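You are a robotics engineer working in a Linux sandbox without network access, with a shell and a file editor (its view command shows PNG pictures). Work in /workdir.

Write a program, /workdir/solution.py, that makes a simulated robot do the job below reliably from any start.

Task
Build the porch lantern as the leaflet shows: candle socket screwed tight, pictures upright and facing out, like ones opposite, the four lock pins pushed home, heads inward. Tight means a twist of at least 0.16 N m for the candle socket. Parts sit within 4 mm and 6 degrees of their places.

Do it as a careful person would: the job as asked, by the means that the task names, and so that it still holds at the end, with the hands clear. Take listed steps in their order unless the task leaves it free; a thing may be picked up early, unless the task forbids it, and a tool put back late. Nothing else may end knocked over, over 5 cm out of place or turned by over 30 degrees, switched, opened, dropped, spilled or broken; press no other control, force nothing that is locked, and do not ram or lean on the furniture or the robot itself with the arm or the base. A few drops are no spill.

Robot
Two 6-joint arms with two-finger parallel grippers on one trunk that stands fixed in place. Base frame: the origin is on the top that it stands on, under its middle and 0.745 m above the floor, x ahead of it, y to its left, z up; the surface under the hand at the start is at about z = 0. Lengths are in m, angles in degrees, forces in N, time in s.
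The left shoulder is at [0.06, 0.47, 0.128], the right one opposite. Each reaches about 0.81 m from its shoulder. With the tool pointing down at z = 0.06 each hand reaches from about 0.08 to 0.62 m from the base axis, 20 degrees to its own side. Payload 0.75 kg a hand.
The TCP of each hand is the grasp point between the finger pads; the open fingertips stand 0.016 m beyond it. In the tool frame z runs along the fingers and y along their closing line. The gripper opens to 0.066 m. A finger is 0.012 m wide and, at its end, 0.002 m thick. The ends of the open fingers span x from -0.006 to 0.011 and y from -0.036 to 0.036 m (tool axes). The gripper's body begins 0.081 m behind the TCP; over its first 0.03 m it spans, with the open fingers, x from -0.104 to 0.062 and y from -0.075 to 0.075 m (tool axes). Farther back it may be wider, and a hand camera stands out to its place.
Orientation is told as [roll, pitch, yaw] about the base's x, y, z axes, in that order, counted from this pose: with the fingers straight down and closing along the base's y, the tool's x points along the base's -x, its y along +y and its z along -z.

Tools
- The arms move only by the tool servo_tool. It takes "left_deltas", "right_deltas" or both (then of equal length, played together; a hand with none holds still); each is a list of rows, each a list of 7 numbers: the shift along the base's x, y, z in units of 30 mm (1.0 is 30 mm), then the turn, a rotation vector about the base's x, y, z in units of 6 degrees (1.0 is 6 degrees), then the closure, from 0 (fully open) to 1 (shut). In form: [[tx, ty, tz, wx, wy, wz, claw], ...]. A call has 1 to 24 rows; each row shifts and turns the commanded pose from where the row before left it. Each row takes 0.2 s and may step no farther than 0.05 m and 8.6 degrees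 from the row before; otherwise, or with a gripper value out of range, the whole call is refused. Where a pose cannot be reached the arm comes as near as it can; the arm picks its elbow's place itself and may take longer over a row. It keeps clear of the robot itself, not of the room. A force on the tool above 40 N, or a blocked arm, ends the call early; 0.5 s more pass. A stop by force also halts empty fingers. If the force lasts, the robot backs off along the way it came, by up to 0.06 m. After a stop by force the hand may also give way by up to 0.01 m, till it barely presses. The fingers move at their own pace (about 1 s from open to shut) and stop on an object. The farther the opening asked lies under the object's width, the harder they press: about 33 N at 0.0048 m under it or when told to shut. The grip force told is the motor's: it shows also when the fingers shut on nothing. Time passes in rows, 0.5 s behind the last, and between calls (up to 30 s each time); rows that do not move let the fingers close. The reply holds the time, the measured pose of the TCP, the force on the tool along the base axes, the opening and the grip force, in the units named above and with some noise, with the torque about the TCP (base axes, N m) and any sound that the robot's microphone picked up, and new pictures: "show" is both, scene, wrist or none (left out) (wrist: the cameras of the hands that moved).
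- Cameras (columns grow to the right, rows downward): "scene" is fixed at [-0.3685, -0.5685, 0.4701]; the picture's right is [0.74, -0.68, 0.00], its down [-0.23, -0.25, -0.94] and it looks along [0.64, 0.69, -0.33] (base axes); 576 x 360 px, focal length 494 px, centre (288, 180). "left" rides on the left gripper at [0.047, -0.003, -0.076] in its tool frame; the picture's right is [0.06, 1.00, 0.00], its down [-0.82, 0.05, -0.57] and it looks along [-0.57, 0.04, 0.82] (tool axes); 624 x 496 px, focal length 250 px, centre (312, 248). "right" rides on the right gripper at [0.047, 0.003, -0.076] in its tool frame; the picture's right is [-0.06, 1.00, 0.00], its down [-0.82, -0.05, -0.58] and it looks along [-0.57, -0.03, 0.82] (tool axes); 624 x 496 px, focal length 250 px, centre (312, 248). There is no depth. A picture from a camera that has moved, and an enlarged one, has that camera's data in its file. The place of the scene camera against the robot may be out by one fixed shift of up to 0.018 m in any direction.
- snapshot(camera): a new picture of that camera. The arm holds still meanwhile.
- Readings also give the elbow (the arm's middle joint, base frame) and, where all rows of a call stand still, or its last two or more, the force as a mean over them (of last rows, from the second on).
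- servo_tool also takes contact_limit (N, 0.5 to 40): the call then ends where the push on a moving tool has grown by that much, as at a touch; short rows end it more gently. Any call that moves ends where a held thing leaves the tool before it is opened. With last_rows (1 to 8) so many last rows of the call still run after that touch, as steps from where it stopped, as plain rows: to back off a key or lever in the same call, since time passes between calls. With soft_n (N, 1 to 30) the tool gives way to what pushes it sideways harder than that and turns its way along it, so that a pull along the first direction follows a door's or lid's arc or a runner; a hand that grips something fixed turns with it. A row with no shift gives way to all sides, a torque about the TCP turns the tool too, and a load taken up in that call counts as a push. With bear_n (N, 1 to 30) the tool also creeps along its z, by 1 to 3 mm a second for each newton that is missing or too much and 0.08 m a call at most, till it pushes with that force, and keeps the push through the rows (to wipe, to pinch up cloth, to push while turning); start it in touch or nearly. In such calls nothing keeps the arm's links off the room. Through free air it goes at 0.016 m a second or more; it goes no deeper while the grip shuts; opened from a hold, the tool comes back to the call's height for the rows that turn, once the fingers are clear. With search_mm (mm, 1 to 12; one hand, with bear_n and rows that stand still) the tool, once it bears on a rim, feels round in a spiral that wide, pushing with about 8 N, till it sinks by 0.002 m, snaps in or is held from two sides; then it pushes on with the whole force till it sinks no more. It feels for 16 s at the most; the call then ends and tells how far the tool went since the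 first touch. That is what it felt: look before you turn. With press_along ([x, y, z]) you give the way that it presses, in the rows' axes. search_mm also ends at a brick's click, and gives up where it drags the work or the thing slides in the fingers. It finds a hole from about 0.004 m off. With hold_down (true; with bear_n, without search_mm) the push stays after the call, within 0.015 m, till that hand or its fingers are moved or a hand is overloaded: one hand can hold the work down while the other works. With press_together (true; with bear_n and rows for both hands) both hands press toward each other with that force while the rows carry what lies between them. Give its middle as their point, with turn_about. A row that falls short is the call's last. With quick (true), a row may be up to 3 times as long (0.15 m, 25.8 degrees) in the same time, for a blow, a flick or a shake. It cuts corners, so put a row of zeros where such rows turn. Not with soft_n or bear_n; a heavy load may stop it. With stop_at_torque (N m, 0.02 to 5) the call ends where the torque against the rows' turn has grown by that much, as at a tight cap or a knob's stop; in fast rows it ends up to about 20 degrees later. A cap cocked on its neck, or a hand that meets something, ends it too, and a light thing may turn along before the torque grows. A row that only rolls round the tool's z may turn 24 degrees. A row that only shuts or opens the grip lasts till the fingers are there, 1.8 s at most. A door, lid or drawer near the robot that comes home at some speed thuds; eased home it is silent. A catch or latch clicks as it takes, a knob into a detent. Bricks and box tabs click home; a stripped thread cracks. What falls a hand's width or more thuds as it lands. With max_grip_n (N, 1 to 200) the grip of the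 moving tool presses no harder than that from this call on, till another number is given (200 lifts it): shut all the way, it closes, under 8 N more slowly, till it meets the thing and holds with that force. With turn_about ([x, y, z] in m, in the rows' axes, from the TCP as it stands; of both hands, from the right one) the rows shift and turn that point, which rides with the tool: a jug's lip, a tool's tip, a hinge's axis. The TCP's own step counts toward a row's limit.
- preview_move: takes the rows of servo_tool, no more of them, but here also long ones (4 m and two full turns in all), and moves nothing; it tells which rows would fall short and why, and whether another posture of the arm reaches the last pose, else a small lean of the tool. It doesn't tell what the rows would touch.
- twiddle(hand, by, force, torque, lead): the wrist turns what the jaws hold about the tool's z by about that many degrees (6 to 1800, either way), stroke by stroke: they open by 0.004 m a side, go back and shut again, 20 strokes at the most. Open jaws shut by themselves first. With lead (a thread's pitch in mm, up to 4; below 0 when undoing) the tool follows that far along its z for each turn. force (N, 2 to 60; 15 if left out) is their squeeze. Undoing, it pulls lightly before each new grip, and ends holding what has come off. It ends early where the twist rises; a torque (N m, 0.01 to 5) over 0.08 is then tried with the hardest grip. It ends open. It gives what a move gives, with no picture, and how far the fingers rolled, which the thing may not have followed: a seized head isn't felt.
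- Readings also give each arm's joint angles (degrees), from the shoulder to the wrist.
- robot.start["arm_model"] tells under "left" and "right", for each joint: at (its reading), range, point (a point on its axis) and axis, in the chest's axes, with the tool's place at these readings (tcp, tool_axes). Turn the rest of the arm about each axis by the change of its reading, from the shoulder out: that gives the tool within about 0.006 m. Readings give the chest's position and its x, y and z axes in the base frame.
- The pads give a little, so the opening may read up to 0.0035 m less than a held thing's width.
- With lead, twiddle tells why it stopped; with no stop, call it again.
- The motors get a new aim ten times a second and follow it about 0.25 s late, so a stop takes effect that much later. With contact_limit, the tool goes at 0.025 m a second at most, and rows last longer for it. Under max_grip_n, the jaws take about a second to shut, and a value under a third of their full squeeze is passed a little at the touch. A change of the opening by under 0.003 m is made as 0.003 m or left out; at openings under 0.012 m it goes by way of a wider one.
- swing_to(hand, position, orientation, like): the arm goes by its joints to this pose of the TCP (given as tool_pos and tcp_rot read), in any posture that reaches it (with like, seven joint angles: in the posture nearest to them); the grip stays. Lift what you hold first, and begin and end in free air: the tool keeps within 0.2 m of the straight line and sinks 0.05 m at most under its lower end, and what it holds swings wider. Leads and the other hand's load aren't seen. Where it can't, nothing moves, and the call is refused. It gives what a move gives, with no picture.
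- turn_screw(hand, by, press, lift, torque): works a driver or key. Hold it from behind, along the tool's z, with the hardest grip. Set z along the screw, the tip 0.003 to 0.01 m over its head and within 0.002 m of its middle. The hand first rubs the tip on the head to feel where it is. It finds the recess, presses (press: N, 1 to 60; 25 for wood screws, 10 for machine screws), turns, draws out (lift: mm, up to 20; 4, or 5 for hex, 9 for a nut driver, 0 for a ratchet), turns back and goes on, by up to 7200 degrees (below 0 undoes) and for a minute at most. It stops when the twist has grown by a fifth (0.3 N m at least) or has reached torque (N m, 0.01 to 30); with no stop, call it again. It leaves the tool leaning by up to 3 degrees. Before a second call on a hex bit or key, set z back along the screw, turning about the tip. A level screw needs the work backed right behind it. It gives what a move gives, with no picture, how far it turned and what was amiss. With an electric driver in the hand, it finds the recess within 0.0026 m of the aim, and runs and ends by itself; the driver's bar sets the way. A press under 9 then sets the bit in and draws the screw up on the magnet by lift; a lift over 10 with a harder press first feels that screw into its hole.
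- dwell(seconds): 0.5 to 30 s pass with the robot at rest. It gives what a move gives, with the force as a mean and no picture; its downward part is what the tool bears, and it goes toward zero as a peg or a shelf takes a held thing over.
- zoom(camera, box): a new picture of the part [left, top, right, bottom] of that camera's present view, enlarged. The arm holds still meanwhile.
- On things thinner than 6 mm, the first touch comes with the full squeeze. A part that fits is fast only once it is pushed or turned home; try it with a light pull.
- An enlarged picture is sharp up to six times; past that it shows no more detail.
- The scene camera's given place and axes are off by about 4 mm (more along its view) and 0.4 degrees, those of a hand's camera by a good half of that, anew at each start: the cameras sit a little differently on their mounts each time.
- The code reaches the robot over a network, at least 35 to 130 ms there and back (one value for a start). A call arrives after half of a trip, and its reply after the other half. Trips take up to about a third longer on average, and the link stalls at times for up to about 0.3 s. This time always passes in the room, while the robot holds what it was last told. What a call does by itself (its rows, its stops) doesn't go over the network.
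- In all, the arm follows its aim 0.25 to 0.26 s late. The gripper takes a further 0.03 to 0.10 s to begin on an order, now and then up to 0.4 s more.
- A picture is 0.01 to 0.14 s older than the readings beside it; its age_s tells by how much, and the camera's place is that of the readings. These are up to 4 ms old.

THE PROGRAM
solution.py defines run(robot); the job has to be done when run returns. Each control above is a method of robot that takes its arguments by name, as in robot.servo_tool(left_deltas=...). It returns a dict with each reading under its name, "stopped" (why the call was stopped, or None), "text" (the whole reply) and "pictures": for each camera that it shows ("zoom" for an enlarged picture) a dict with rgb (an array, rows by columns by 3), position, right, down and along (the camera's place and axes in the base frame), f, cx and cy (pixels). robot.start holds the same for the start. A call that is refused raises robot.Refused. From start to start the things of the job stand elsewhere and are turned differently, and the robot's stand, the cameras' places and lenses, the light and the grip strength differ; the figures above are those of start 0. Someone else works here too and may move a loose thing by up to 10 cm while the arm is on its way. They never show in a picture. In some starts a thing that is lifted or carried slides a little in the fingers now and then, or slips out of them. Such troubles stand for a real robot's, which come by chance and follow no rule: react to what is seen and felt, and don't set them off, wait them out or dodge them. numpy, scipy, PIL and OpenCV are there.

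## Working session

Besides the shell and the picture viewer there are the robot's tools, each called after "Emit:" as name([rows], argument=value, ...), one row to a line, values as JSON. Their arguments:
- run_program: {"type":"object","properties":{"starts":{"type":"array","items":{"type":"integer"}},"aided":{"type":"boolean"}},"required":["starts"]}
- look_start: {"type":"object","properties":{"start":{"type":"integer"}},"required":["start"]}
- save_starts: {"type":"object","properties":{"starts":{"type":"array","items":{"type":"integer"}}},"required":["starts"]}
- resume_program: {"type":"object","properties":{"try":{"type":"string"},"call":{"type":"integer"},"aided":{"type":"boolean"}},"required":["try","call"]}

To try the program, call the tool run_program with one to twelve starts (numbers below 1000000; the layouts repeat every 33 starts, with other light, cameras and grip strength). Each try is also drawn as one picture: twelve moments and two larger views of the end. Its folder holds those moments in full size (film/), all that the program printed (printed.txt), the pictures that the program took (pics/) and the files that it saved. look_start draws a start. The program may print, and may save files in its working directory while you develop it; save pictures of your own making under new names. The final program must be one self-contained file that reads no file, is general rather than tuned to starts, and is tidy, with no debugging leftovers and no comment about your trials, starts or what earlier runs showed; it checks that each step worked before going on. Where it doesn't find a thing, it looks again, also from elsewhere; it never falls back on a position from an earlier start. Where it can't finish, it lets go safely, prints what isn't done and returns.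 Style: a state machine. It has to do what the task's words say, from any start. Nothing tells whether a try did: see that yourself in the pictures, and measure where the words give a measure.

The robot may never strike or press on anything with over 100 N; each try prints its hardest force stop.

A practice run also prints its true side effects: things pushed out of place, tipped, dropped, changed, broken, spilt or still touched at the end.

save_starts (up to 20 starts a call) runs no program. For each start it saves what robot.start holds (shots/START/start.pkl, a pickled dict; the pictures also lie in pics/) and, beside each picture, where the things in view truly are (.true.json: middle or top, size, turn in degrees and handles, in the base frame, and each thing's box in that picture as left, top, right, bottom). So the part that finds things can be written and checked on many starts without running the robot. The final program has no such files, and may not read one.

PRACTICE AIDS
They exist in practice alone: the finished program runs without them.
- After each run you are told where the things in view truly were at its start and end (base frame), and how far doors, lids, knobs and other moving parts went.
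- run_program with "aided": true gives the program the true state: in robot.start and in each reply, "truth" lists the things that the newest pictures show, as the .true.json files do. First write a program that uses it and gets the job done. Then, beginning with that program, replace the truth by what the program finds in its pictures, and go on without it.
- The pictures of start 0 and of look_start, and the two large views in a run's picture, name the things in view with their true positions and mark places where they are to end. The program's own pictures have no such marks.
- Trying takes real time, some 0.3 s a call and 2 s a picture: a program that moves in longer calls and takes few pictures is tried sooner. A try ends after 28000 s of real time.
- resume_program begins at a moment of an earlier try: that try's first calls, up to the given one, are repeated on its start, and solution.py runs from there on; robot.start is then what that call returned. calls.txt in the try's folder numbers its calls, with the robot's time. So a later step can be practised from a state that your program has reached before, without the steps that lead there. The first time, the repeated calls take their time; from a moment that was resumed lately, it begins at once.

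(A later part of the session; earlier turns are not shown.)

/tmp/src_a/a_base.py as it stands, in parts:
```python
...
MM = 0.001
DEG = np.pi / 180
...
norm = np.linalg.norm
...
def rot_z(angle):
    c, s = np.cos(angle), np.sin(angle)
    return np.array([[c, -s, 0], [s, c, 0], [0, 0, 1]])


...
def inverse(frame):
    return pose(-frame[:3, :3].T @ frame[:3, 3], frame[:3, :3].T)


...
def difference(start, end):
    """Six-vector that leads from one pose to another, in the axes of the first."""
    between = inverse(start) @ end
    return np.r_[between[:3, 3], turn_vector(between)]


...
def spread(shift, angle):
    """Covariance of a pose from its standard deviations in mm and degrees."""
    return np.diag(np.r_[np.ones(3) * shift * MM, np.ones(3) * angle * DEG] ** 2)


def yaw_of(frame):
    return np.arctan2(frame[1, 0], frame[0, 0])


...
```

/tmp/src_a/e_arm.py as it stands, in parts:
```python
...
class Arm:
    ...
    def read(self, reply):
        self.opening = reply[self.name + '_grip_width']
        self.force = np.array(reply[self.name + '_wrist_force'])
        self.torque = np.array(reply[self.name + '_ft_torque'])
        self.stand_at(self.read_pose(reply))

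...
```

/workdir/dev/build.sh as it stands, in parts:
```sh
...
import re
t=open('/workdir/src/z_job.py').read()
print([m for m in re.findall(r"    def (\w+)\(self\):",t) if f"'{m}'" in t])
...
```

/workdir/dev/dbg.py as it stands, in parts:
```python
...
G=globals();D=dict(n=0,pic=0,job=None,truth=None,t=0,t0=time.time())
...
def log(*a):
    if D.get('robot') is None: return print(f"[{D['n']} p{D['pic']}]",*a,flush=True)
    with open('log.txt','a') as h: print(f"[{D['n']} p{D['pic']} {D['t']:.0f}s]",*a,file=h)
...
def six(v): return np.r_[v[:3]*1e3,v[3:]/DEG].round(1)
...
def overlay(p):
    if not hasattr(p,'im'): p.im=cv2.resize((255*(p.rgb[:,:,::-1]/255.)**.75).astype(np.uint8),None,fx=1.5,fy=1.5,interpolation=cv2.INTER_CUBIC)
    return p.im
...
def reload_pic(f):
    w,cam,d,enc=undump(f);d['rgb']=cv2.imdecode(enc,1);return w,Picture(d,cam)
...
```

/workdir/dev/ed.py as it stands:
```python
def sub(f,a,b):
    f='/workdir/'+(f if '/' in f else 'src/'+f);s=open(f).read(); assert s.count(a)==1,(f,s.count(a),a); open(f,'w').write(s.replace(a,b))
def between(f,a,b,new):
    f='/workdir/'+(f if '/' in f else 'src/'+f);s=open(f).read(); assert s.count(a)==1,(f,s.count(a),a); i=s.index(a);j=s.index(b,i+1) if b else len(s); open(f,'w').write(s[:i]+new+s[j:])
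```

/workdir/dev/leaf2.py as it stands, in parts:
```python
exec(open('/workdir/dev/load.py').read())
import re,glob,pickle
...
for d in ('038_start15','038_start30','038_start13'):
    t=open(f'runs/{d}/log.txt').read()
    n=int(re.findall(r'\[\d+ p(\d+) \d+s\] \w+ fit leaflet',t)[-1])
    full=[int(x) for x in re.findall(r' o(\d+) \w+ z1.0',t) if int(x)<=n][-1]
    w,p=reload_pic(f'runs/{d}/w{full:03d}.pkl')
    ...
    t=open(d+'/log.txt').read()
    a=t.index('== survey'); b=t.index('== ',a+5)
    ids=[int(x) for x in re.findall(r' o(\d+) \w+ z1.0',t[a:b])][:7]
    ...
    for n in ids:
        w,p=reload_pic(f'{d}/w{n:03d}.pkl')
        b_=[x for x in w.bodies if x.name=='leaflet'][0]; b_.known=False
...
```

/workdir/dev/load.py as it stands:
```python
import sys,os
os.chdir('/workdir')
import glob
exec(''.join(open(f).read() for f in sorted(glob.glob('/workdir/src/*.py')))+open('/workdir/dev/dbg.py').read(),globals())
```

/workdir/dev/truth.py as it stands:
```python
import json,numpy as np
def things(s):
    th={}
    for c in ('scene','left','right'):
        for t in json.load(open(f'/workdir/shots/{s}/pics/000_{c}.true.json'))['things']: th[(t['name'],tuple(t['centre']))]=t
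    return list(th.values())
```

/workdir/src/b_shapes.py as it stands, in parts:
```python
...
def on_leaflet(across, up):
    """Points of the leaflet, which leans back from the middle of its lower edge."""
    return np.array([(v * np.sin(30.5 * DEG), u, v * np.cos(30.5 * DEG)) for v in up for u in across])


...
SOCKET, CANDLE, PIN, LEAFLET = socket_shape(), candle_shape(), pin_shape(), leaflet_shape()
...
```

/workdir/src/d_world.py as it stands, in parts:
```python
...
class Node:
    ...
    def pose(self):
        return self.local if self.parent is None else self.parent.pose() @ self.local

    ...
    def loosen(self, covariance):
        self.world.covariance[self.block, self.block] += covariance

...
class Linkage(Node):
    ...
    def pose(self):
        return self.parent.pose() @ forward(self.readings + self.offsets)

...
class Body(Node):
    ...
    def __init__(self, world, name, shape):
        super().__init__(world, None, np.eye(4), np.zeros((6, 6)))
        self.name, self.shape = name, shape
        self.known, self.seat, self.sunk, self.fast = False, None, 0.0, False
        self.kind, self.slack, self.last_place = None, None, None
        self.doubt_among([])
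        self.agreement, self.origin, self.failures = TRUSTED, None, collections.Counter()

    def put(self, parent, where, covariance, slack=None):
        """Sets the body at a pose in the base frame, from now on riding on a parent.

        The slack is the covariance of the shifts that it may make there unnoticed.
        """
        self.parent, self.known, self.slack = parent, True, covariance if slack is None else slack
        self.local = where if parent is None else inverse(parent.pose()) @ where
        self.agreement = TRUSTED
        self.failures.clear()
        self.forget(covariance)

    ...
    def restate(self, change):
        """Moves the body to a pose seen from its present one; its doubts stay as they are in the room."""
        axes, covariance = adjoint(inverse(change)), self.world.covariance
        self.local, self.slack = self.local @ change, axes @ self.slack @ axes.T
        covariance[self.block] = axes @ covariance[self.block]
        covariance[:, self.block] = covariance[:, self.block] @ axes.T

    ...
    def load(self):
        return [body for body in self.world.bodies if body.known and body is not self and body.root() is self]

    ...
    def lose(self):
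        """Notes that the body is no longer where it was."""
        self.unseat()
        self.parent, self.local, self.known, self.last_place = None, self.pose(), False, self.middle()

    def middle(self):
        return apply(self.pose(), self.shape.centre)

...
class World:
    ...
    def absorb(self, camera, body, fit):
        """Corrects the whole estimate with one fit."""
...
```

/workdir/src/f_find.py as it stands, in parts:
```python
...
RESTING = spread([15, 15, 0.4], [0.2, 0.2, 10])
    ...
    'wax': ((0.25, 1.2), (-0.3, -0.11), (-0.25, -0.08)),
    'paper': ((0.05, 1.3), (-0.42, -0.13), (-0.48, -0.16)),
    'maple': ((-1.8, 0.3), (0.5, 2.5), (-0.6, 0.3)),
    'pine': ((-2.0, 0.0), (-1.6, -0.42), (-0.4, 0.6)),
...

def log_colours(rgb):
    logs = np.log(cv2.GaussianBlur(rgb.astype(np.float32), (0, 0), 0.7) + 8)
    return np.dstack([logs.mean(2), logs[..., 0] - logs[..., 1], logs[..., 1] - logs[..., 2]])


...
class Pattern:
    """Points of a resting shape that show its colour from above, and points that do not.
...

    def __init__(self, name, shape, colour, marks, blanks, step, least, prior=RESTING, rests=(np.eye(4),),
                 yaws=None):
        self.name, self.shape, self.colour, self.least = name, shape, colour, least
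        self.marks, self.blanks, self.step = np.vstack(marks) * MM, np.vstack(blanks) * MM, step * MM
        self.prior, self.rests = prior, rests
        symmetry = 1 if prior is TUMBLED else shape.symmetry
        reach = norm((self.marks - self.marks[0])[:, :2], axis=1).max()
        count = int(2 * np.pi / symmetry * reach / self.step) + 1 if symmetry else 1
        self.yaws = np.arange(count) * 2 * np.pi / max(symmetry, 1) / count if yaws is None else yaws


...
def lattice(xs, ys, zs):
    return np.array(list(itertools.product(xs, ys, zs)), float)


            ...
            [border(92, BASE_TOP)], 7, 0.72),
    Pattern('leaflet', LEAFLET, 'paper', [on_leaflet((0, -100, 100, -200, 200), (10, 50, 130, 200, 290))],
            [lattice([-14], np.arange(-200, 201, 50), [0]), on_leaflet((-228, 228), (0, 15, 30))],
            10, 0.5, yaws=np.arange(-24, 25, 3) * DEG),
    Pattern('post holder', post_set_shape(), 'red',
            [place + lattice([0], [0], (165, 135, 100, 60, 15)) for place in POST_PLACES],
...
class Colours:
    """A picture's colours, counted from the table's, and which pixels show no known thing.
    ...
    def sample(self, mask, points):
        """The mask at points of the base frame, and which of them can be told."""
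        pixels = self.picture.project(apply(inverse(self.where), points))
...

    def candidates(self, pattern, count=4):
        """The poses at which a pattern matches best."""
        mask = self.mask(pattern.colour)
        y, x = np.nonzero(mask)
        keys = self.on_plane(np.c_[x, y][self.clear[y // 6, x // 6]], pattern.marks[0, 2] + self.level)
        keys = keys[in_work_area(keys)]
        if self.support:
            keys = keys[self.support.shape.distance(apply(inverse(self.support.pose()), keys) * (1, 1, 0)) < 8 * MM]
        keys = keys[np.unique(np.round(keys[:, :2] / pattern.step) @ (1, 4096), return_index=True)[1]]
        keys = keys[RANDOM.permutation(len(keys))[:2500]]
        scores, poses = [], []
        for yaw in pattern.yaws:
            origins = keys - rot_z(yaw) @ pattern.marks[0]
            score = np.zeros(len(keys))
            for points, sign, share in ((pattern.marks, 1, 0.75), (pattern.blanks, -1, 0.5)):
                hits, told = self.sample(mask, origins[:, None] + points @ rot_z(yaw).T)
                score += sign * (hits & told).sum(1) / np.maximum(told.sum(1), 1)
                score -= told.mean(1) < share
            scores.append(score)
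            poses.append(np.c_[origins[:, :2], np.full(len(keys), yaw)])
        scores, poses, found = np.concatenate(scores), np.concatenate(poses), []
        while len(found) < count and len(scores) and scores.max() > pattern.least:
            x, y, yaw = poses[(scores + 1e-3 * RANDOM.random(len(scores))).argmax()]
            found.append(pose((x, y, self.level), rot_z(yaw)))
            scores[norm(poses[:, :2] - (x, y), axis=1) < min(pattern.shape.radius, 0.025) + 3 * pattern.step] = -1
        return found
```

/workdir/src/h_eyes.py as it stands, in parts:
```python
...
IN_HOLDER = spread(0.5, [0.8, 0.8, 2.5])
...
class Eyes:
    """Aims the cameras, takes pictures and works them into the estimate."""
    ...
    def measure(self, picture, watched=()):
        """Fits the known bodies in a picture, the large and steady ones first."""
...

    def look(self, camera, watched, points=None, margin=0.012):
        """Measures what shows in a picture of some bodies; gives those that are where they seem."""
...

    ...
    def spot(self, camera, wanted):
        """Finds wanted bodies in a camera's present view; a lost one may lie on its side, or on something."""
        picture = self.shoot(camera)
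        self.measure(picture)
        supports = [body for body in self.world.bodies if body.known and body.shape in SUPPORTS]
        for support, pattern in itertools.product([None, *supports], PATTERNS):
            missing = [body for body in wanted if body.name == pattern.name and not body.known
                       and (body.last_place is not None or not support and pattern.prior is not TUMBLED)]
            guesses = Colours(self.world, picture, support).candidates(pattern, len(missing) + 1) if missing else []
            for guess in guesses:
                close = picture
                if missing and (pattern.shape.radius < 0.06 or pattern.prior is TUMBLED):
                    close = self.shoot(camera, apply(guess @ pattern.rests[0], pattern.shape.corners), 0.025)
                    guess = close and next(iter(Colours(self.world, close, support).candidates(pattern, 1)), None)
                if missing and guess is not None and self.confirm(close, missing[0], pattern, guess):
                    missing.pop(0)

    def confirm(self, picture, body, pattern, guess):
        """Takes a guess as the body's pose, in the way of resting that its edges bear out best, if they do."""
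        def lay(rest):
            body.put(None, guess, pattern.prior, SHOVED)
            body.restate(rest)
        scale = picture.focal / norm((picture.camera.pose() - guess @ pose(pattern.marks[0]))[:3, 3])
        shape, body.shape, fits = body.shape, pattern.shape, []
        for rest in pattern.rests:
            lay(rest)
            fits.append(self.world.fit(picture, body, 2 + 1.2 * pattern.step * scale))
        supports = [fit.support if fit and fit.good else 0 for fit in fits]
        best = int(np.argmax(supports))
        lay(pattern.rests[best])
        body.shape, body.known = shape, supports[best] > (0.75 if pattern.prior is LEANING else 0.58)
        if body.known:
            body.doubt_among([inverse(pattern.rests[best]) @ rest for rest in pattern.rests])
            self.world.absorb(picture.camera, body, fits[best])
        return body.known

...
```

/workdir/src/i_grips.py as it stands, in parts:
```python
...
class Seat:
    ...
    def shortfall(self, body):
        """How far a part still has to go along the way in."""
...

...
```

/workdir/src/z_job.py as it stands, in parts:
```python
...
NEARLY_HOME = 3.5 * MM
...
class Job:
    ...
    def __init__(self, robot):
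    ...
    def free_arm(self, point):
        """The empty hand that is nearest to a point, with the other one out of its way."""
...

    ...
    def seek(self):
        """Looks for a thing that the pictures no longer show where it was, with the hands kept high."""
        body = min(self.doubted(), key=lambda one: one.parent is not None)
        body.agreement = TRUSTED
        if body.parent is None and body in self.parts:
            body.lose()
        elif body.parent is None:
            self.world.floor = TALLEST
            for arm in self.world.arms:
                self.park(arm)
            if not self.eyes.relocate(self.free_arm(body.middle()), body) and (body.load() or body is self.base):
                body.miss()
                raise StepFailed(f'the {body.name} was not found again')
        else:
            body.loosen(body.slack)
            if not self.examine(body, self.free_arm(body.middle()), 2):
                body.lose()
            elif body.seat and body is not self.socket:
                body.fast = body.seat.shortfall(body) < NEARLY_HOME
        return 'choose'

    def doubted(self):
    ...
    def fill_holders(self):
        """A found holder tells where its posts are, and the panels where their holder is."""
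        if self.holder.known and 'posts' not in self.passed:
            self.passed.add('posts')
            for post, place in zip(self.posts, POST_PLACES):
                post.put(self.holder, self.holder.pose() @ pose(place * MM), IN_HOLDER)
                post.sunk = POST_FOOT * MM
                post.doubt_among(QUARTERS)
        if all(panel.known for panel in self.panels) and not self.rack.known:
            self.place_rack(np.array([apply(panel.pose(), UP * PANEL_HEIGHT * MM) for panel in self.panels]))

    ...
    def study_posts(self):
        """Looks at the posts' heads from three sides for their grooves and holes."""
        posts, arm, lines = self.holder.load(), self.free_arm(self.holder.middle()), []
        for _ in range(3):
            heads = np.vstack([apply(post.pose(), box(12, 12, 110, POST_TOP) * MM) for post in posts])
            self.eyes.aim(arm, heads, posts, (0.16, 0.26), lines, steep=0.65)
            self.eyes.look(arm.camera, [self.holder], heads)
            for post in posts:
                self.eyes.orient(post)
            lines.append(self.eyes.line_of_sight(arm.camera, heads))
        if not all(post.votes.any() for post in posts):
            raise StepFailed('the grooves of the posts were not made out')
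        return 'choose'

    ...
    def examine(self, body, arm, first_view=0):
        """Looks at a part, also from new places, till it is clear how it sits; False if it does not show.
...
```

```bash
cd /workdir; cat src/g_plan.py; cat src/e_arm.py
```

```text
# ---------------------------------------------------------------- keeping clear

TRAVEL_MARGIN = 14 * MM
FAR = 35 * MM
OUTSIDE_HEIGHT = 0.27
TALLEST = 0.215
RETREATS = ((0, 0.03), (0, 0.07), (0, 0.12), (0, 0.18), (0.03, 0), (0.06, 0.02), (0.12, 0.04))
FOLDING = np.array([0, -0.25, 0.2, 0, -0.05, 0])


class Room:
    """What one arm has to keep clear of, as points on the surfaces."""

    def __init__(self, arm, skip=(), extra=(), slack=0.0):
        world = arm.world
        self.arm, self.floor, self.area = arm, world.floor - slack, world.area
        self.overreach = min(arm.room(arm.joints), 0) - 1.5 * DEG
        solids = world.solids([arm, arm.held, *skip]) + [(*solid, None) for solid in extra]
        solids += [(other.shoulder.local, PEDESTAL, None) for other in world.arms]
        clouds = [np.c_[apply(where, shape.skin),
                        np.full(len(shape.skin), 12 * MM if isinstance(owner, Arm) else 0)]
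                  for where, shape, owner in solids]
        self.cloud = np.vstack(clouds)
        self.pedestal = np.arange(len(self.cloud)) >= sum(len(cloud) for cloud in clouds[:-2])

    @staticmethod
    def distance(where, shape, cloud):
        local = (cloud[:, :3] - where[:3, 3]) @ where[:3, :3]
        near = (np.abs(local - shape.centre) < shape.half + FAR).all(1)
        return (shape.distance(local[near]) - cloud[near, 3]).min() if near.any() else FAR

    def gap(self, where, shape, cloud):
        """The gap to the things, to the floor and to what may stand outside the work area."""
        corners = apply(where, shape.corners)
        inside = np.minimum(corners[:, :2] - self.area[0], self.area[1] - corners[:, :2]).min(1)
        return min(self.distance(where, shape, cloud), corners[:, 2].min() - self.floor,
                   np.maximum(inside + TRAVEL_MARGIN, corners[:, 2] - OUTSIDE_HEIGHT).min())

    def clearance(self, joints, opening=None, load=None):
        """The least gap round the arm and a load (shape, pose in the tool); negative if none."""
        arm = self.arm
        if arm.room(joints) < self.overreach:
            return -1.0
        solids = arm.solids(joints, opening)
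        tool = solids[2][0]
        near = self.cloud[((self.cloud[:, :3] - tool[:3, 3]) ** 2).sum(1) < 0.28 ** 2]
        gaps = [self.gap(*solids[0], near), self.gap(*solids[1], near),
                self.gap(*solids[2], near) - 5 * MM,
                self.distance(*solids[3], self.cloud[~self.pedestal]) - 10 * MM,
                apply(solids[3][0], FOREARM_LINK.corners)[:, 2].min() - self.floor - 10 * MM,
                self.distance(*solids[4], self.cloud[~self.pedestal & (self.cloud[:, 2] > 0.15)]) - 10 * MM]
        if load:
            gaps.append(self.gap(tool @ load[1], load[0], near))
        return min(gaps)

    def free_roll(self, sense, opening):
        """How far the last joint can turn one way; out of a narrow place it may turn as long as the gap grows."""
        joints, step = self.arm.joints.copy(), np.r_[np.zeros(5), sense * 6 * DEG]
        while abs(joints[5] + step[5]) < 160 * DEG or joints[5] * sense < 0:
            if self.clearance(joints + step, opening) < min(6 * MM, self.clearance(joints, opening)):
                break
            joints += step
        return joints[5] - self.arm.joints[5]

    def route(self, goal):
        """Joint angles from the present ones to a goal, round everything in the way.

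        A load is kept about as upright as it is at the ends, unless no such way is found.
        """
        arm, start = self.arm, self.arm.joints
        load = arm.held and (arm.held.shape, arm.held.local)
        ends = [(arm.pose_at(joints), self.clearance(joints, load=load)) for joints in (start, goal)]

        def passable(joints):
            tool = arm.pose_at(joints)
            if load and tilt_of(tool @ load[1]) > sway + max(tilt_of(end @ load[1]) for end, _ in ends):
                return False
            aways = [(max(norm(tool[:3, 3] - end[:3, 3]) - 0.03, 0), gap) for end, gap in ends]
            need = min(margin, *(gap - 1.5 * MM + min(0.2 + 30 * away ** 2, 0.8) * away for away, gap in aways))
            return self.clearance(joints, load=load) >= need

        nodes = [start, goal] + [arm.joints_for(raised(end @ pose(-UP * back), height))
                                 for end, _ in ends for back, height in RETREATS]
        blocked, cleared, tested = set(), set(), 2
        for attempt, margin in enumerate(np.linspace(TRAVEL_MARGIN, 0.6 * TRAVEL_MARGIN, 13)):
            sway = 0.4 if attempt < 3 else np.pi
            if load and attempt == 3:
                blocked.clear()
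            nodes[tested:] = [joints for joints in nodes[tested:] if arm.room(joints) > 0 and passable(joints)]
            tested, scaled = len(nodes), np.array(nodes) * JOINT_LEVERS
            lengths = norm(scaled[:, None] - scaled, axis=2) + 0.01
            for _ in range(200):
                for leg in blocked:
                    lengths[leg] = np.inf
                chain, length = cheapest_chain(lengths)
                if length == np.inf:
                    break
                for a, b in [leg for leg in zip(chain, chain[1:]) if leg not in cleared]:
                    steps = joint_line(nodes[a], nodes[b])
                    if not all(passable(steps[k]) for k in RANDOM.permutation(len(steps) - 1)):
                        blocked.add((a, b))
                        break
                    cleared.add((a, b))
                else:
                    return [nodes[index] for index in chain[1:]]
            for joints, (end, _) in zip((start, goal), ends):
                for _ in range(8):
                    place = blend(ends[0][0], ends[1][0], RANDOM.random())[:3, 3] + RANDOM.normal(0, 0.08, 3)
                    place[2] = RANDOM.uniform(0.15, 0.42)
                    nodes.append(arm.joints_for(pose(place, rot_z(RANDOM.normal(0, 1)) @ end[:3, :3])))
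                    nodes.append(joints + RANDOM.normal(FOLDING, 0.1) * RANDOM.uniform(0.3, 2))
        raise StepFailed(f'no free way for the {arm.name} arm')


JOINT_LEVERS = np.array([0.55, 0.5, 0.45, 0.25, 0.3, 0.12])


def joint_line(start, end):
    count = int(norm((end - start) * JOINT_LEVERS) / 0.016) + 1
    return [start + (end - start) * (k + 1) / count for k in range(count)]


def cheapest_chain(costs):
    """The cheapest way from the first node of a cost matrix to the second, and its cost."""
    total, before = dijkstra(np.where(np.isfinite(costs), costs + 1e-6, 0), indices=0, return_predecessors=True)
    chain = [1]
    while np.isfinite(total[1]) and chain[0] != 0:
        chain.insert(0, int(before[chain[0]]))
    return chain, total[1]


def travel(arm, joints):
    """Takes an arm through free air to joint angles."""
    arm.anchor()
    chain = [arm.joints] + Room(arm).route(joints)
    path = [step for a, b in zip(chain, chain[1:]) for step in joint_line(a, b)[::-2][::-1]]
    stopped = arm.follow(path + path[-1:], pace=0.025 if arm.held else 0.04)
    if stopped:
        raise StepFailed(f'the {arm.name} arm was stopped on its way: {stopped}')
    if norm(arm.pose()[:3, 3] - arm.pose_at(joints)[:3, 3]) > 6 * MM:
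        arm.follow([joints])


# ---------------------------------------------------------------- the arms

WIDEST = 0.066
PLAY = np.array([0.16, 0.40, 0.37, 0.15, 0.17, 0.10]) * DEG
BACKLASH = 9 * MM
MOST_STEERING = 14 * MM
FELT_FORCE = 3.0
JOINT_OFFSETS = np.diag((np.array([1.5, 1.5, 1.5, 4, 3, 4]) * DEG) ** 2)
SHOULDER_MOUNT = spread(6, 0.3)
CAMERA_MOUNT = spread(2.5, 0.25)
STRAY = spread(0.4, 0.14)


def camera_pose(data):
    left, _, right = np.linalg.svd(np.array([data['right'], data['down'], data['along']]).T)
    return pose(data['position'], left @ right)


class Arm:
    """One arm: its calibration, its readings and its moves. Joint angles are as they are read."""

    def __init__(self, world, link, name):
        self.world, self.link, self.name = world, link, name
        self.side = 1 if name == 'left' else -1
        self.nominal = pose((0.06, self.side * 0.47, 0.128))
        self.shoulder = Node(world, None, self.nominal, SHOULDER_MOUNT)
        self.linkage = Linkage(world, self.shoulder, JOINT_OFFSETS)
        self.tool = Node(world, self.linkage, np.eye(4), STRAY)
        start = link.robot.start
        self.mount = inverse(self.read_pose(start)) @ camera_pose(start['pictures'][name])
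        self.camera = Camera(world, name, self.tool, self.mount, CAMERA_MOUNT, start['pictures'][name])
        self.command = inverse(self.nominal) @ self.read_pose(start)
        self.closure, self.sag = 0.0, np.zeros(6)
        self.held, self.grip, self.way, self.pushes = None, None, np.zeros(3), []
        self.read(start)
        world.arms.append(self)

    @property
    def joints(self):
        return self.linkage.readings

    def doubt_calibration(self):
        self.shoulder.forget(SHOULDER_MOUNT)
        self.linkage.forget(JOINT_OFFSETS)
        self.tool.forget(STRAY)
        self.camera.forget(CAMERA_MOUNT)
        self.shoulder.local, self.camera.local = self.nominal, self.mount

    def read_pose(self, reply):
        rotation = Rotation.from_euler('xyz', reply[self.name + '_tcp_rot'], degrees=True)
        return pose(reply[self.name + '_tool_pos'], rotation.as_matrix() @ TOOL_DOWN)

    def read(self, reply):
        self.opening = reply[self.name + '_grip_width']
        self.force = np.array(reply[self.name + '_wrist_force'])
        self.torque = np.array(reply[self.name + '_ft_torque'])
        self.stand_at(self.read_pose(reply))

    def stand_at(self, read_pose):
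        self.set_joints(solve_joints(inverse(self.nominal) @ read_pose))

    def set_joints(self, joints):
        self.tool.fade(np.exp(-norm(joints - self.joints) / 0.8), STRAY)
        self.linkage.readings = joints

    def pose(self):
        return self.tool.pose()

    def pose_at(self, joints):
        return self.shoulder.local @ forward(joints + self.linkage.offsets) @ self.tool.local

    def joints_for(self, tool):
        wanted = inverse(self.shoulder.local) @ tool @ inverse(self.tool.local)
        return solve_joints(wanted) - self.linkage.offsets

    def room(self, joints):
        """How far the joints are from their nearest limit; negative beyond it."""
        bend = np.maximum(joints[..., 2] + min(self.linkage.offsets[2], 0) - CRANK, 0)
        wrist = np.sqrt(UPPER ** 2 + FOREARM ** 2 + 2 * UPPER * FOREARM * np.cos(bend))
        return np.minimum(np.minimum(joints - JOINT_LOW, JOINT_HIGH - joints).min(-1), (STRETCH - wrist) / 0.1)

    def solids(self, joints=None, opening=None):
        joints = self.joints if joints is None else joints
        upper, fore, tool = (self.shoulder.local @ link
                             for link in links(joints + self.linkage.offsets))
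        tool = tool @ self.tool.local
        fingers = finger_poses(self.opening if opening is None else opening)
        return [(tool @ finger, FINGER) for finger in fingers] + \
            [(tool, PALM), (fore, FOREARM_LINK), (upper, UPPER_LINK)]

    def row(self, aim):
        """The servo row that takes the commanded pose to an aim; shifts count in 0.1 mm."""
        joints = solve_joints(aim)
        if ((joints < JOINT_STOPS[0]) | (joints > JOINT_STOPS[1])).any():
            aim = forward(np.clip(joints, *JOINT_STOPS))
        shift = (aim[:3, 3] - self.command[:3, 3]).round(4)
        rotation = turn_vector(aim[:3, :3] @ self.command[:3, :3].T)
        self.command = pose(self.command[:3, 3] + shift, aim[:3, :3])
        return [float(value) for value in (*shift / 0.03, *rotation / (6 * DEG), self.closure)]

    def rows(self, aims, pace):
        """Rows through joint aims, none longer than the pace allows."""
        rows, last = [], solve_joints(self.command)
        for aim in np.clip(aims, *JOINT_STOPS):
            step = difference(forward(last), forward(aim))
            count = int(max(norm(step[:3]) / pace, norm(step[3:]) / (pace * 3),
                            np.abs(aim - last).max() / (pace * 3.5))) + 1
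            rows += [self.row(forward(last + (aim - last) * (k + 1) / count)) for k in range(count)]
            last = aim
        return rows

    def send(self, rows, **options):
        """Plays servo rows; gives the reason if they were stopped."""
        for first in range(0, len(rows), 24):
            reply = self.link.call('servo_tool', **{self.name + '_deltas': rows[first:first + 24]},
                                   **options)
            if reply['stopped']:
                self.command = forward(self.joints - self.sag)
                return reply['stopped']
            if 'out of reach' in reply['text']:
                self.anchor()
                return 'out of reach'
        return None

    def follow(self, path, pace=0.03, free=True, **options):
        """Moves through joint angles, leading each joint by its sag and its friction.

        In free air the miss at the end corrects the estimate of the sag.
        """
        aims, last, lead, self.way = [], self.joints, np.zeros(6), np.zeros(3)
        for joints in path:
            moving = np.abs(joints - last) > 0.02 * DEG
            lead = np.where(moving, PLAY * np.sign(joints - last), lead)
            last = np.where(moving, joints, last)
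            aims.append(joints + lead - self.sag)
        stopped = self.send(self.rows(aims + aims[-1:], pace), **options)
        if free and not stopped:
            miss = np.clip(self.joints - path[-1], -0.6 * DEG, 0.6 * DEG)
            self.sag = np.clip(self.sag + 0.5 * miss * (lead != 0), -1.2 * DEG, 1.2 * DEG)
        return stopped

    def anchor(self):
        """Sets the commanded pose anew, to the one that keeps the tool where it is."""
        joints = np.clip(self.joints - self.sag, *JOINT_STOPS)
        read = self.nominal @ forward(joints)
        angles = Rotation.from_matrix(read[:3, :3] @ TOOL_DOWN).as_euler('xyz', degrees=True)
        with contextlib.suppress(Refusal):
            self.link.call('swing_to', hand=self.name, position=read[:3, 3].tolist(), orientation=angles.tolist())
            self.command = forward(joints)

    def advance(self, goal, points, way, step, guided=0.0, patience=10 * MM, most=np.inf):
        """Moves along a way in short steps and steers points that ride on the tool towards their goals.

        Over the last stretch, which is `guided` by the work, small misses are let be. Gives what is left of
        the way, once the tool is there, or has met a force in the last `patience` of its command, or pushes
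        by `most` harder than it did when it set out along this way.
        """
        riding, sent, lefts, steered = apply(inverse(goal), points), [0.0], [], np.zeros(3)
        takeup, self.pushes = (0.0, self.pushes) if way @ self.way > 0.8 else (BACKLASH, [])
        self.way = way

        def stalled():
            forces = self.pushes[-len(sent):]
            pushing = forces[-1] - np.interp(sent[-1] - patience, sent, forces) > FELT_FORCE
            stretch = patience if pushing else 2 * patience
            progress = np.interp(sent[-1] - stretch, sent, lefts) - lefts[-1]
            return sent[-1] - takeup > stretch and progress < 0.15 * stretch

        while True:
            places = apply(self.pose(), riding)
            miss = (points - places).mean(0)
            left = miss @ way
            lefts.append(left)
            self.pushes.append(-self.force @ way)
            jammed = len(self.pushes) > 9 and min(self.pushes[-2:]) > max(np.median(self.pushes[3:8]), FELT_FORCE) + most
            if left < min(step / 3, 1.2 * MM) or jammed or stalled():
                return left
            rotation = shortened(turn_vector(goal @ inverse(self.pose())), (0.25 if left > guided else 1.5) * DEG)
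            rotation = limited(0.6 * rotation, 4 * DEG)
            aside = shortened(miss - left * way, 0 if left > guided else 1.5 * MM)
            steering = limited(steered + limited(0.7 * aside, 5 * MM), MOST_STEERING) - steered
            shift, steered = steering + way * min(step, max(left, 1.5 * MM)), 0.95 * (steered + steering)
            sent.append(sent[-1] + shift @ way)
            shift += np.cross(rotation, self.pose()[:3, 3] - places.mean(0))
            aim = pose(self.command[:3, 3] + shift, turn(rotation) @ self.command[:3, :3])
            if self.send([self.row(aim), self.row(aim)]):
                return left

    def shift(self, offset, step=5 * MM):
        """Moves the tool, and what it holds, straight by an offset, with little drift to the sides."""
        goal = pose(offset) @ self.pose()
        point = goal @ self.held.local if self.held else goal
        return self.advance(goal, point[None, :3, 3], offset / norm(offset), step, patience=20 * MM)

    def relax(self):
        """Takes back what the command lies beyond the tool."""
        self.follow([self.joints], free=False)

    def bear_down(self, depth):
        """Lowers the command under the tool, which then presses with about a newton for each millimetre."""
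        self.relax()
        aim = raised(self.command, -depth)
        self.send([self.row(blend(self.command, aim, 0.5)), self.row(aim)])

    def roll(self, angle, step, **options):
        """Turns the last joint alone, keeping the push of the others."""
        count = int(abs(angle) / step) + 1
        rows = [self.row(self.command @ pose(rotation=rot_z(angle / count))) for _ in range(count)]
        return self.send(rows, **options)

    def twist(self):
        """The torque with which the work resists a turn about the tool's z, as a mean of readings."""
        readings = []
        for _ in range(3):
            self.send([self.row(self.command)] * 2)
            readings.append(-self.torque @ self.pose()[:3, 2])
        return np.mean(readings)

    def close_along(self, wide, narrow, offset):
        """Closes the fingers from one opening to another while the tool shifts."""
        self.set_opening(wide)
        start, count, rows = self.command, int((wide - narrow) / (3.2 * MM)) + 1, []
        for share in np.arange(1, count + 1) / count:
            self.closure = float(1 - (wide + (narrow - wide) * share) / WIDEST)
            rows += [self.row(pose(offset * share) @ start) for _ in range(2)]
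        self.send(rows)

    def set_opening(self, opening, **options):
        self.closure = float(np.clip(1 - opening / WIDEST, 0, 1))
        rows = [[0.0] * 6 + [self.closure]] * 3
        self.link.call('servo_tool', **{self.name + '_deltas': rows}, **options)


class Link:
    """The calls to the robot; each reply brings the arms' readings up to date."""

    def __init__(self, robot, world):
        self.robot, self.world = robot, world

    def call(self, name, **arguments):
        try:
            reply = getattr(self.robot, name)(**arguments)
        except self.robot.Refused as refusal:
            raise Refusal(f'{name} was refused: {refusal}') from refusal
        for arm in self.world.arms:
            if arm.name + '_tool_pos' in reply:
                arm.read(reply)
        for arm in self.world.arms:
            if arm.held and arm.opening < arm.grip.width - 3 * MM:
                body, arm.held = arm.held, None
                body.lose()
                raise StepFailed(f'the {body.name} slipped out of the {arm.name} hand')
        return reply
```

```bash
cd /workdir; python - <<'E'
exec(open('dev/ed.py').read())
sub('f_find.py',"""    'paper': ((0.05, 1.3), (-0.42, -0.13), (-0.48, -0.16)),
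""","")
sub('f_find.py',"""    def __init__(self, name, shape, colour, marks, blanks, step, least, prior=RESTING, rests=(np.eye(4),),
                 yaws=None):
""","""    def __init__(self, name, shape, colour, marks, blanks, step, least, prior=RESTING, rests=(np.eye(4),)):
""")
sub('f_find.py',"/ count if yaws is None else yaws","/ count")
between('f_find.py',"    Pattern('leaflet', LEAFLET","    Pattern('post holder'","")
sub('f_find.py',"""

def log_colours(rgb):""","""# How light the leaflet is, from 0 to 9, in squares of 20 mm, row by row from its top left corner.
LEAFLET_PRINT = np.array([int(digit) for digit in (
    '877778877777999999999' '898678867898799889979' '898779877988898889989' '999999999999998999679'
    '964788599979976794459' '722375467555875794469' '986864447657854584458' '888865558999886898789'
    '688678865887899988888' '888888788988875788888' '866684358545732362237' '754485467445733362226'
    '754475557555622362236' '744674467546886876667' '776777677767777777777')])


def log_colours(rgb):""")
sub('f_find.py',"""    def candidates(self, pattern, count=4):""","""    def leaflet_pose(self):
        \"\"\"The pose at which the picture is most like the leaflet's print, or None if it is nowhere like it.\"\"\"
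        light = cv2.GaussianBlur(self.picture.rgb.mean(2), (0, 0), 1.5)
        squares = on_leaflet(np.arange(200, -201, -20), np.arange(290, 0, -20)) * MM
        places, best = lattice(np.arange(0.42, 0.7, 0.012), np.arange(-0.25, 0.45, 0.012), [0]), (0.0, None)
        for yaw in np.arange(-12, 13, 2) * DEG:
            values, told = self.sample(light, places[:, None] + squares @ rot_z(yaw).T)
            seen, printed = ((one - (one * told).sum(1, keepdims=True) / (told.sum(1, keepdims=True) + 1e-6)) * told
                             for one in (values, LEAFLET_PRINT))
            likeness = (seen * printed).sum(1) / (norm(seen, axis=1) * norm(printed, axis=1) + 1e-6)
            likeness *= told.mean(1) > 0.35
            if likeness.max() > max(best[0], 0.8):
                best = (likeness.max(), pose(places[likeness.argmax()], rot_z(yaw)))
        return best[1]

    def candidates(self, pattern, count=4):""")
sub('h_eyes.py',"""        self.measure(picture)
        supports =""","""        self.measure(picture)
        for body in wanted:
            if body.shape is LEAFLET:
                self.spot_leaflet(picture, body)
        supports =""")
sub('h_eyes.py',"""    def confirm(self, picture, body, pattern, guess):""","""    def spot_leaflet(self, picture, leaflet):
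        where = Colours(self.world, picture).leaflet_pose()
        if where is not None:
            leaflet.put(None, where, spread([6, 6, 0.4], [0.2, 0.2, 2]))
            fit = self.world.fit(picture, leaflet)
            if fit and fit.support > 0.7:
                self.world.absorb(picture.camera, leaflet, fit)

    def confirm(self, picture, body, pattern, guess):""")
sub('z_job.py',"self.eyes.look(arm.camera, [self.holder], heads)","self.eyes.look(arm.camera, [self.holder, *posts], heads)")
E
cat > dev/leaf3.py <<'E'
exec(open('/workdir/dev/load.py').read())
import re,glob,pickle
G['log']=lambda *a:None
cv2.imwrite=lambda *a:None
for d in sorted(glob.glob('runs/03[56]*'))[::2]:
    t=open(d+'/log.txt').read()
    a=t.index('== survey'); b=t.index('== ',a+5)
    ids=[int(x) for x in re.findall(r' o(\d+) \w+ z1.0',t[a:b])][:5]
    out=[];t0=time.time()
    for n in ids:
        w,p=reload_pic(f'{d}/w{n:03d}.pkl')
        b_=[x for x in w.bodies if x.name=='leaflet'][0]; b_.known=False; b_.failures=collections.Counter()
        e=Eyes.__new__(Eyes); e.world=w; e.spot_leaflet(p,b_)
        out.append('%d,%d,%.1f'%(*b_.pose()[:2,3]*1e3,yaw_of(b_.pose())/DEG) if b_.known else '-')
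    print(d[5:],int(d.split('start')[1])%33,*out,'%.1fs'%((time.time()-t0)/len(ids)),flush=True)
E
OMP_NUM_THREADS=1 timeout 570 python dev/leaf3.py
```

```text
035_start12 12 - 610,109,0.9 - - - 2.3s
035_start14 14 562,24,-0.4 561,12,-0.1 558,14,-0.5 - 2.5s
035_start18 18 609,161,0.9 - - - - 2.3s
035_start21 21 551,49,0.1 545,42,-0.0 - - 2.6s
035_start29 29 600,49,0.3 - 593,48,-0.3 599,26,-0.0 - 2.6s
035_start5 5 - 509,51,3.2 513,51,3.8 - 507,49,3.1 1.7s
036_start110 11 - 568,159,-3.8 570,154,-3.6 567,146,-4.1 1.5s
036_start182 17 540,14,0.0 - - 547,5,-1.2 - 1.4s
036_start253 22 - 525,-9,-0.8 525,-9,-0.7 - 526,-11,-0.8 2.4s
036_start321 24 539,25,1.6 - - - - 2.3s
036_start45 12 - - 612,110,2.0 - 611,107,0.4 2.5s
036_start76 10 529,87,1.6 - 531,84,1.3 - - 2.4s
```

```bash
cd /workdir; cat > dev/t.py <<'E'
exec(open('/workdir/dev/load.py').read())
imw=cv2.imwrite
cv2.imwrite=lambda *a:None
exec(open('dev/truth.py').read())
print([(np.round(np.array(t['centre'])*1e3,1),t.get('turn_deg')) for t in things(0) if 'post' in t['name']])
for n in (26,28,29,30,31,43):
    w,p=reload_pic(f'runs/038_start0/w{n:03d}.pkl')
    posts=[b for b in w.bodies if b.name=='post']; h=[b for b in w.bodies if b.name=='post holder'][0]
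    print(n,'holder',six(difference(np.eye(4),h.pose())))
    for b in posts: print('   ',six(difference(np.eye(4),b.local)), np.sqrt(np.diag(w.covariance[b.block,b.block])).round(4))
e=Eyes.__new__(Eyes); e.world=w
e.measure(p,[h,*posts])
for b in posts: print('   ',six(difference(np.eye(4),b.local)))
imw('dev/a.png',overlay(p))
E
OMP_NUM_THREADS=1 python dev/t.py; grep -n "o026\|o028\|o029" runs/038_start0/log.txt | cut -c1-600
```

```text
[(array([375., 288., 105.]), None), (array([439., 279., 105.]), None), (array([367., 223., 105.]), None), (array([431., 215., 105.]), None)]
26 holder [410.5 256.3   0.   -0.1  -0.1  81.9]
    [-32.5 -32.5  31.    0.    0.    0. ] [0.   0.   0.   0.01 0.01 0.04]
    [ 32.5 -32.5  31.    0.    0.    0. ] [0.   0.   0.   0.01 0.01 0.04]
    [32.5 32.5 31.   0.   0.   0. ] [0.   0.   0.   0.01 0.01 0.04]
    [-32.5  32.5  31.    0.    0.    0. ] [0.   0.   0.   0.01 0.01 0.04]
28 holder [410.6 254.9   0.2  -0.1  -0.2  82. ]
    [-32.6 -32.5  31.   -0.   -0.2  -1.2] [0.   0.   0.   0.   0.01 0.01]
    [ 32.4 -33.4  31.    2.1  -0.3   4.4] [0.   0.   0.   0.01 0.01 0.03]
    [32.6 32.6 31.2 -0.6  0.7  0.4] [0.   0.   0.   0.   0.01 0.03]
    [-32.6  32.7  31.    0.1  -0.4   0. ] [0.   0.   0.   0.   0.01 0.02]
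29 holder [409.7 254.6   0.2  -0.2  -0.1  82.4]
    [-32.3 -32.6  30.9  -0.1  -0.2  -0.5] [0.   0.   0.   0.   0.   0.01]
    [ 32.4 -33.6  31.    2.2  -0.3   4.4] [0.   0.   0.   0.01 0.01 0.03]
    [32.6 32.6 31.2 -0.5  0.7  0.2] [0.   0.   0.   0.   0.01 0.03]
    [-32.5  32.6  30.6   0.   -0.2   1.3] [0.   0.   0.   0.   0.   0.01]
30 holder [409.2 254.7   0.3  -0.2  -0.1  82.5]
    [-32.4 -32.6  30.9   0.   -0.1  -0.5] [0.   0.   0.   0.   0.   0.01]
    [ 32.4 -33.7  31.    2.3  -0.3   4.4] [0.   0.   0.   0.01 0.01 0.03]
    [32.5 32.8 31.5 -0.3  0.   0.4] [0.   0.   0.   0.   0.   0.01]
    [-32.5  32.7  30.5   0.1  -0.2   0.8] [0.   0.   0.   0.   0.   0.01]
31 holder [409.1 254.8   0.3  -0.2  -0.1  82.7]
    [-32.5 -32.6  30.9  -0.   -0.2  -0.6] [0.   0.   0.   0.   0.   0.01]
    [ 32.8 -33.8  31.    2.5  -0.1   2.2] [0.   0.   0.   0.   0.   0.01]
    [32.4 32.6 31.5 -0.3 -0.   0.2] [0.   0.   0.   0.   0.   0.01]
    [-32.5  32.7  30.5   0.1  -0.2   0.7] [0.   0.   0.   0.   0.   0.01]
43 holder [408.4 254.5   0.3  -0.1   0.   82.7]
    [-32.5 -32.5  30.3   0.2  -0.2  -0.3] [0.   0.   0.   0.   0.   0.01]
    [ 32.8 -33.9  31.    2.5  -0.1   2.1] [0.   0.   0.   0.   0.   0.01]
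    [32.5 33.  31.1  0.1 -0.1 -0.1] [0.   0.   0.   0.   0.   0.01]
    [-32.5  32.5  30.5  -0.   -0.2   1.2] [0.   0.   0.   0.   0.   0.01]
[0 p0] o000 left z1.0 Gpostholder 308 0.57 s1.0 0.2|post0 66 0.65 s0.6 0.2|post1 73 0.15 s2.6 BAD 0.4|post2 58 0.63 s0.9 0.2|post3 37 0.68 s0.5 0.1|postholder 61 0.96 s0.9 0.3|frame 137 0.85 s1.4 0.5|pin2 27 0.67 s1.7 0.6|pin3 26 0.74 s0.6 0.1
    [-32.5 -32.5  30.3   0.1  -0.2  -0.3]
    [ 32.8 -33.9  31.    2.5  -0.1   2.1]
    [32.5 32.9 31.   0.1 -0.  -0.1]
    [-32.4  32.5  30.5  -0.   -0.1   1. ]
55:[76 p26 158s] o026 right z1.0 Gpanelholder 224 0.85 s2.0 0.9|Gpostholder 193 0.78 s3.3 1.4|base 102 0.80 s0.9 0.6|frame 51 0.80 s2.4 3.0|panelholder 52 0.90 s0.2 0.9|post0 39 0.95 s1.4 0.9|post1 23 0.56 s2.9 2.2|post2 20 0.58 s1.6 3.5|post3 49 0.76 s1.6 2.6|panel0 44 0.94 s0.6 1.0|panel1 44 0.88 s0.4 0.9|panel2 41 0.85 s0.7 1.1|panel3 40 0.80 s0.5 1.2|postholder 28 0.58 s1.3 0.9|candle 57 0.63 s1.5 0.7|pin0 22 0.13 s1.3 BAD 5.7|pin1 14 0.83 s1.0 0.9|pin2 17 0.49 s1.5 BAD 1.5|pin3 17 0.82 s1.5 1.2
60:[85 p28 180s] o028 left z1.0 Gpostholder 229 0.55 s3.1 1.3|base 45 0.87 s0.4 0.1|frame 122 0.80 s2.0 2.1|post0 51 0.57 s1.6 0.4|post2 28 0.50 s2.4 BAD 1.8|post3 95 0.52 s2.4 0.7|postholder 34 0.70 s2.7 0.9|candle 48 0.76 s1.8 0.4|pin1 21 0.62 s1.9 1.2|pin2 26 0.83 s1.7 2.0|pin3 22 0.67 s0.3 0.1
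64:[88 p29 186s] o029 left z1.0 Gpostholder 345 0.50 s3.7 1.6|base 41 0.90 s0.3 0.1|frame 145 0.80 s1.2 0.7|post0 62 0.62 s1.3 0.3|post2 83 0.52 s1.8 1.4|post3 120 0.48 s1.9 0.3|postholder 55 0.59 s2.2 0.5|pin1 25 0.63 s0.7 0.3|pin3 27 0.76 s1.4 0.4
```

```bash
cd /workdir; python - <<'E'
exec(open('dev/ed.py').read())
sub('d_world.py',"        self.kind, self.slack, self.last_place = None, None, None\n","        self.kind, self.slack, self.laid, self.last_place = None, None, None, None\n")
sub('d_world.py',"        self.local = where if parent is None else inverse(parent.pose()) @ where\n","        self.local = self.laid = where if parent is None else inverse(parent.pose()) @ where\n")
sub('d_world.py',"        self.local, self.slack = self.local @ change, axes @ self.slack @ axes.T\n","        self.local, self.laid, self.slack = self.local @ change, self.laid @ change, axes @ self.slack @ axes.T\n")
sub('z_job.py',"post.put(self.holder, self.holder.pose() @ pose(place * MM), IN_HOLDER)","post.put(self.holder, self.holder.pose() @ pose(place * MM), IN_HOLDER / 4, IN_HOLDER)")
sub('z_job.py',"""            body.loosen(body.slack)
            if not self.examine(body, self.free_arm(body.middle()), 2):
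                body.lose()
            elif body.seat and body is not self.socket:
                body.fast = body.seat.shortfall(body) < NEARLY_HOME
        return 'choose'
""","""            self.find_again(body)
        return 'choose'

    def find_again(self, body):
        \"\"\"Looks for a part in its holder or seat, where it seemed to be and then where it was laid.\"\"\"
        for body.local in (body.local, body.laid):
            body.loosen(body.slack)
            if self.examine(body, self.free_arm(body.middle()), 2):
                if body.seat and body is not self.socket:
                    body.fast = body.seat.shortfall(body) < NEARLY_HOME
                return
        body.lose()
""")
E
cat dev/sim.py
```

```text
"""Offline run of planner, routes and views with ideal sensing. usage: sim.py "list of starts" [v]"""
import sys,os,glob,pickle,time,traceback,resource
os.chdir('/workdir');sys.path.insert(0,'/workdir/dev')
from truth import things
SRC=os.environ.get('SRC','/workdir/src')
exec(''.join(open(f).read() for f in sorted(glob.glob(SRC+'/*.py'))),globals())
cv2.setNumThreads(1)
VERB=len(sys.argv)>2;S=spread(.3,.1);PLAY=PLAY*0;OUT=[];Z={}
def note(*a):
    OUT.append(' '.join(map(str,a)))
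    if VERB: print(*a,flush=True)
def nm(b): return b.name.replace(' ','')+(str([x for x in b.world.bodies if x.name==b.name].index(b)) if b.name in('post','panel','pin') else '')
class FakeRobot:
    Refused=KeyError
    def __init__(s,k): s.start=pickle.load(open(f'/workdir/shots/{k%33}/start.pkl','rb'))
def call(s,name,**k):
    job=Z['job'];Z['n']+=1
    for a in s.world.arms:
        if a.name+'_deltas' in k:
            a.set_joints(solve_joints(a.command));o=(1-a.closure)*WIDEST
            if a.closure==1:
                o=a.grip.width-1.2*MM if a.held else PINCHED-1.2*MM if isinstance(job.move.grip,Pinch) else job.move.grip.width-1.2*MM
            a.opening=o;a.force=np.zeros(3)
            if job.move and not Z.get('travel'):
                c=Room(a,[job.move.body]+([job.base] if job.move.body in(job.socket,) else []),slack=4*MM).clearance(a.joints)
                if c<-1.5*MM and c>-1 and not isinstance(job.move.grip,Pinch) and Z.get('hit')!=(job.state,job.rounds): Z['hit']=(job.state,job.rounds);note(f'HIT{c*1e3:.0f}@{job.state}')
                if (np.minimum(a.joints-JOINT_STOPS[0],JOINT_STOPS[1]-a.joints)<1e-3).any() and Z.get('lim')!=(job.state,job.rounds): Z['lim']=(job.state,job.rounds);note(f'LIMIT@{job.state}')
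    st=None
    if 'stop_at_torque' in k:
        Z['strokes']+=1;st='torque' if Z['strokes']>3 else None
    return dict(stopped=st,text='')
Link.call=call
_travel=travel
def travel(a,j):
    Z['travel']=1
    try: _travel(a,j)
    finally: Z['travel']=0
def look(s,cam,watched,points=None,margin=0):
    s.picture=cam.lens;cam.lens.camera=cam;return list(watched)
Eyes.look=look
def orient(s,b): b.votes[0]+=1;return False
if not hasattr(Body,"doubt_among"): Body.doubt_among=lambda s,t:0
Eyes.orient=orient
def identify(s,p):
    cam=s.picture.camera;w=Z['front'][p][1]
    if s.in_view(cam,cam.pose(),apply(w,OVER_MOTIF)).mean()>.3: p.put(p.parent,w,S,IN_RACK);p.kind,p.shape=Z['front'][p][0],PANEL
Eyes.identify=identify
_aim=Eyes.aim
def aim(s,arm,points,skip=(),*a,**k):
    _aim(s,arm,points,skip,*a,**k);v=s.in_view(arm.camera,arm.camera.pose(),points,skip).mean();d=norm(arm.camera.pose()[:3,3]-points.mean(0))
    if v<.25 and Z['job'].state!='study_panels' or d>.5: note(f"BLIND{v:.2f}/{d:.2f}@{Z['job'].state}")
Eyes.aim=aim
def doubt(s,b):
    a=RANDOM.uniform(0,7);return np.array([np.cos(a),np.sin(a),0])*s.play*(.8 if Z['job'].state=='align' and RANDOM.random()<.5 else .3)
Seat.doubt=doubt;Seat.depth_doubt=lambda s,b:.5*MM
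Job.tighten=lambda s,e:True
_ap=Job.approach
def approach(s):
    m=s.move;note(f"{nm(m.body)}:{m.arm.name[0]}{m.grip.lean}"+'k'*(m.grip.skew>0)+(f"s{m.short*1e3:.0f}" if m.short else '')+'P'*isinstance(m.grip,Pinch)+('>' if m.then else 'T' if m.seat and not m.seat.parent else ''));return _ap(s)
Job.approach=approach
def setup(k):
    global RANDOM
    RANDOM=np.random.default_rng(k);job=Job(FakeRobot(k));Z.clear();Z.update(job=job,n=0,strokes=0,front={})
    K={'lantern base':'base','battery candle':'candle','grooved post':'post','lock pin':'pin','maple panel':'panel','pine panel':'panel','lantern frame':'frame','candle socket':'socket','panel holder':'panel holder','post holder':'post holder'}
    flip=RANDOM.integers(2)
    for t in things(k%33):
        n=K.get(t['name']);b=next((b for b in job.world.bodies if b.name==n and not b.known),None)
        if b is None: continue
        c=np.array(t['centre']);c[2]=t['foot_top_z'][0]
        b.put(None,pose(c,rot_z(t['yaw']*DEG+np.pi*(n=='pin')))@pose({'post':(0,0,.022),'pin':(-.006,0,0)}.get(n,(0,0,0))),S,SHOVED)
        b.sunk={'post':.022,'panel':.018}.get(n,0)
        if n=='panel': Z['front'][b]=(t['name'].split()[0],b.pose()@pose(rotation=rot_z(np.pi*flip)))
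    for h,P in((job.holder,job.posts),(job.rack,job.panels)):
        P=[p for p in P if p.known]
        if not h.known and len(P)==4: h.put(None,pose(np.mean([p.pose()[:3,3] for p in P],0)*(1,1,0),P[0].pose()[:3,:3]),S,SHOVED)
        if len(P)<4: return None
        for p in P: p.put(h,p.pose(),S,IN_HOLDER);p.doubt_among(QUARTERS if h is job.holder and "QUARTERS" in globals() else [])
    job.leaflet.put(None,pose((max(.56,max(b.corners()[:,0].max() for b in job.world.bodies if b.known and -.14<b.middle()[1]<.3)+.045),.08,0)),S)
    for a in job.world.arms:
        a.linkage.offsets=RANDOM.normal(0,[1,.7,.7,3,2,3])*DEG;a.shoulder.local=a.nominal@pose(RANDOM.normal(0,.004,3))
        j=np.array([-25*a.side,-42,108,0,80,0])*DEG;a.set_joints(j);a.command=forward(j)
    for b in job.world.bodies:
        if not b.known:
            sp=free_spots(Room(job.left,job.world.arms),b.shape.radius);b.put(None,pose(sp[RANDOM.integers(len(sp))],rot_z(RANDOM.uniform(0,7))),S,SHOVED);note('?'+nm(b))
    job.passed|={'calibrate','survey','posts'};job.state='choose';job.finds=[job.frame,*job.pins]
    return job
def simulate(job):
    while job.state:
        try:
            if job.state=='survey': note('SURVEY');break
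            job.state=getattr(job,job.state)()
        except (StepFailed,ValueError) as e:
            note(f'<<{job.state}: {e}>>');job.setbacks+=1;job.state='recover' if job.setbacks<MOST_SETBACKS else 'give_up'
print_=print
if __name__=='__main__':
  for k in eval(sys.argv[1]):
    OUT.clear();t=time.process_time();job=setup(k)
    if job is None: print_(k,'incomplete truth',flush=True);continue
    print=lambda *a,**k: print_(*a,**k) if VERB else None
    try: simulate(job)
    except Exception: note(traceback.format_exc()[-600:])
    print_(k,'OK' if all(b.fast for b in job.parts) else 'FAIL',' '.join(OUT),f"| {Z['n']} calls {time.process_time()-t:.0f}s {resource.getrusage(0).ru_maxrss/1e3:.0f}MB",flush=True)
```

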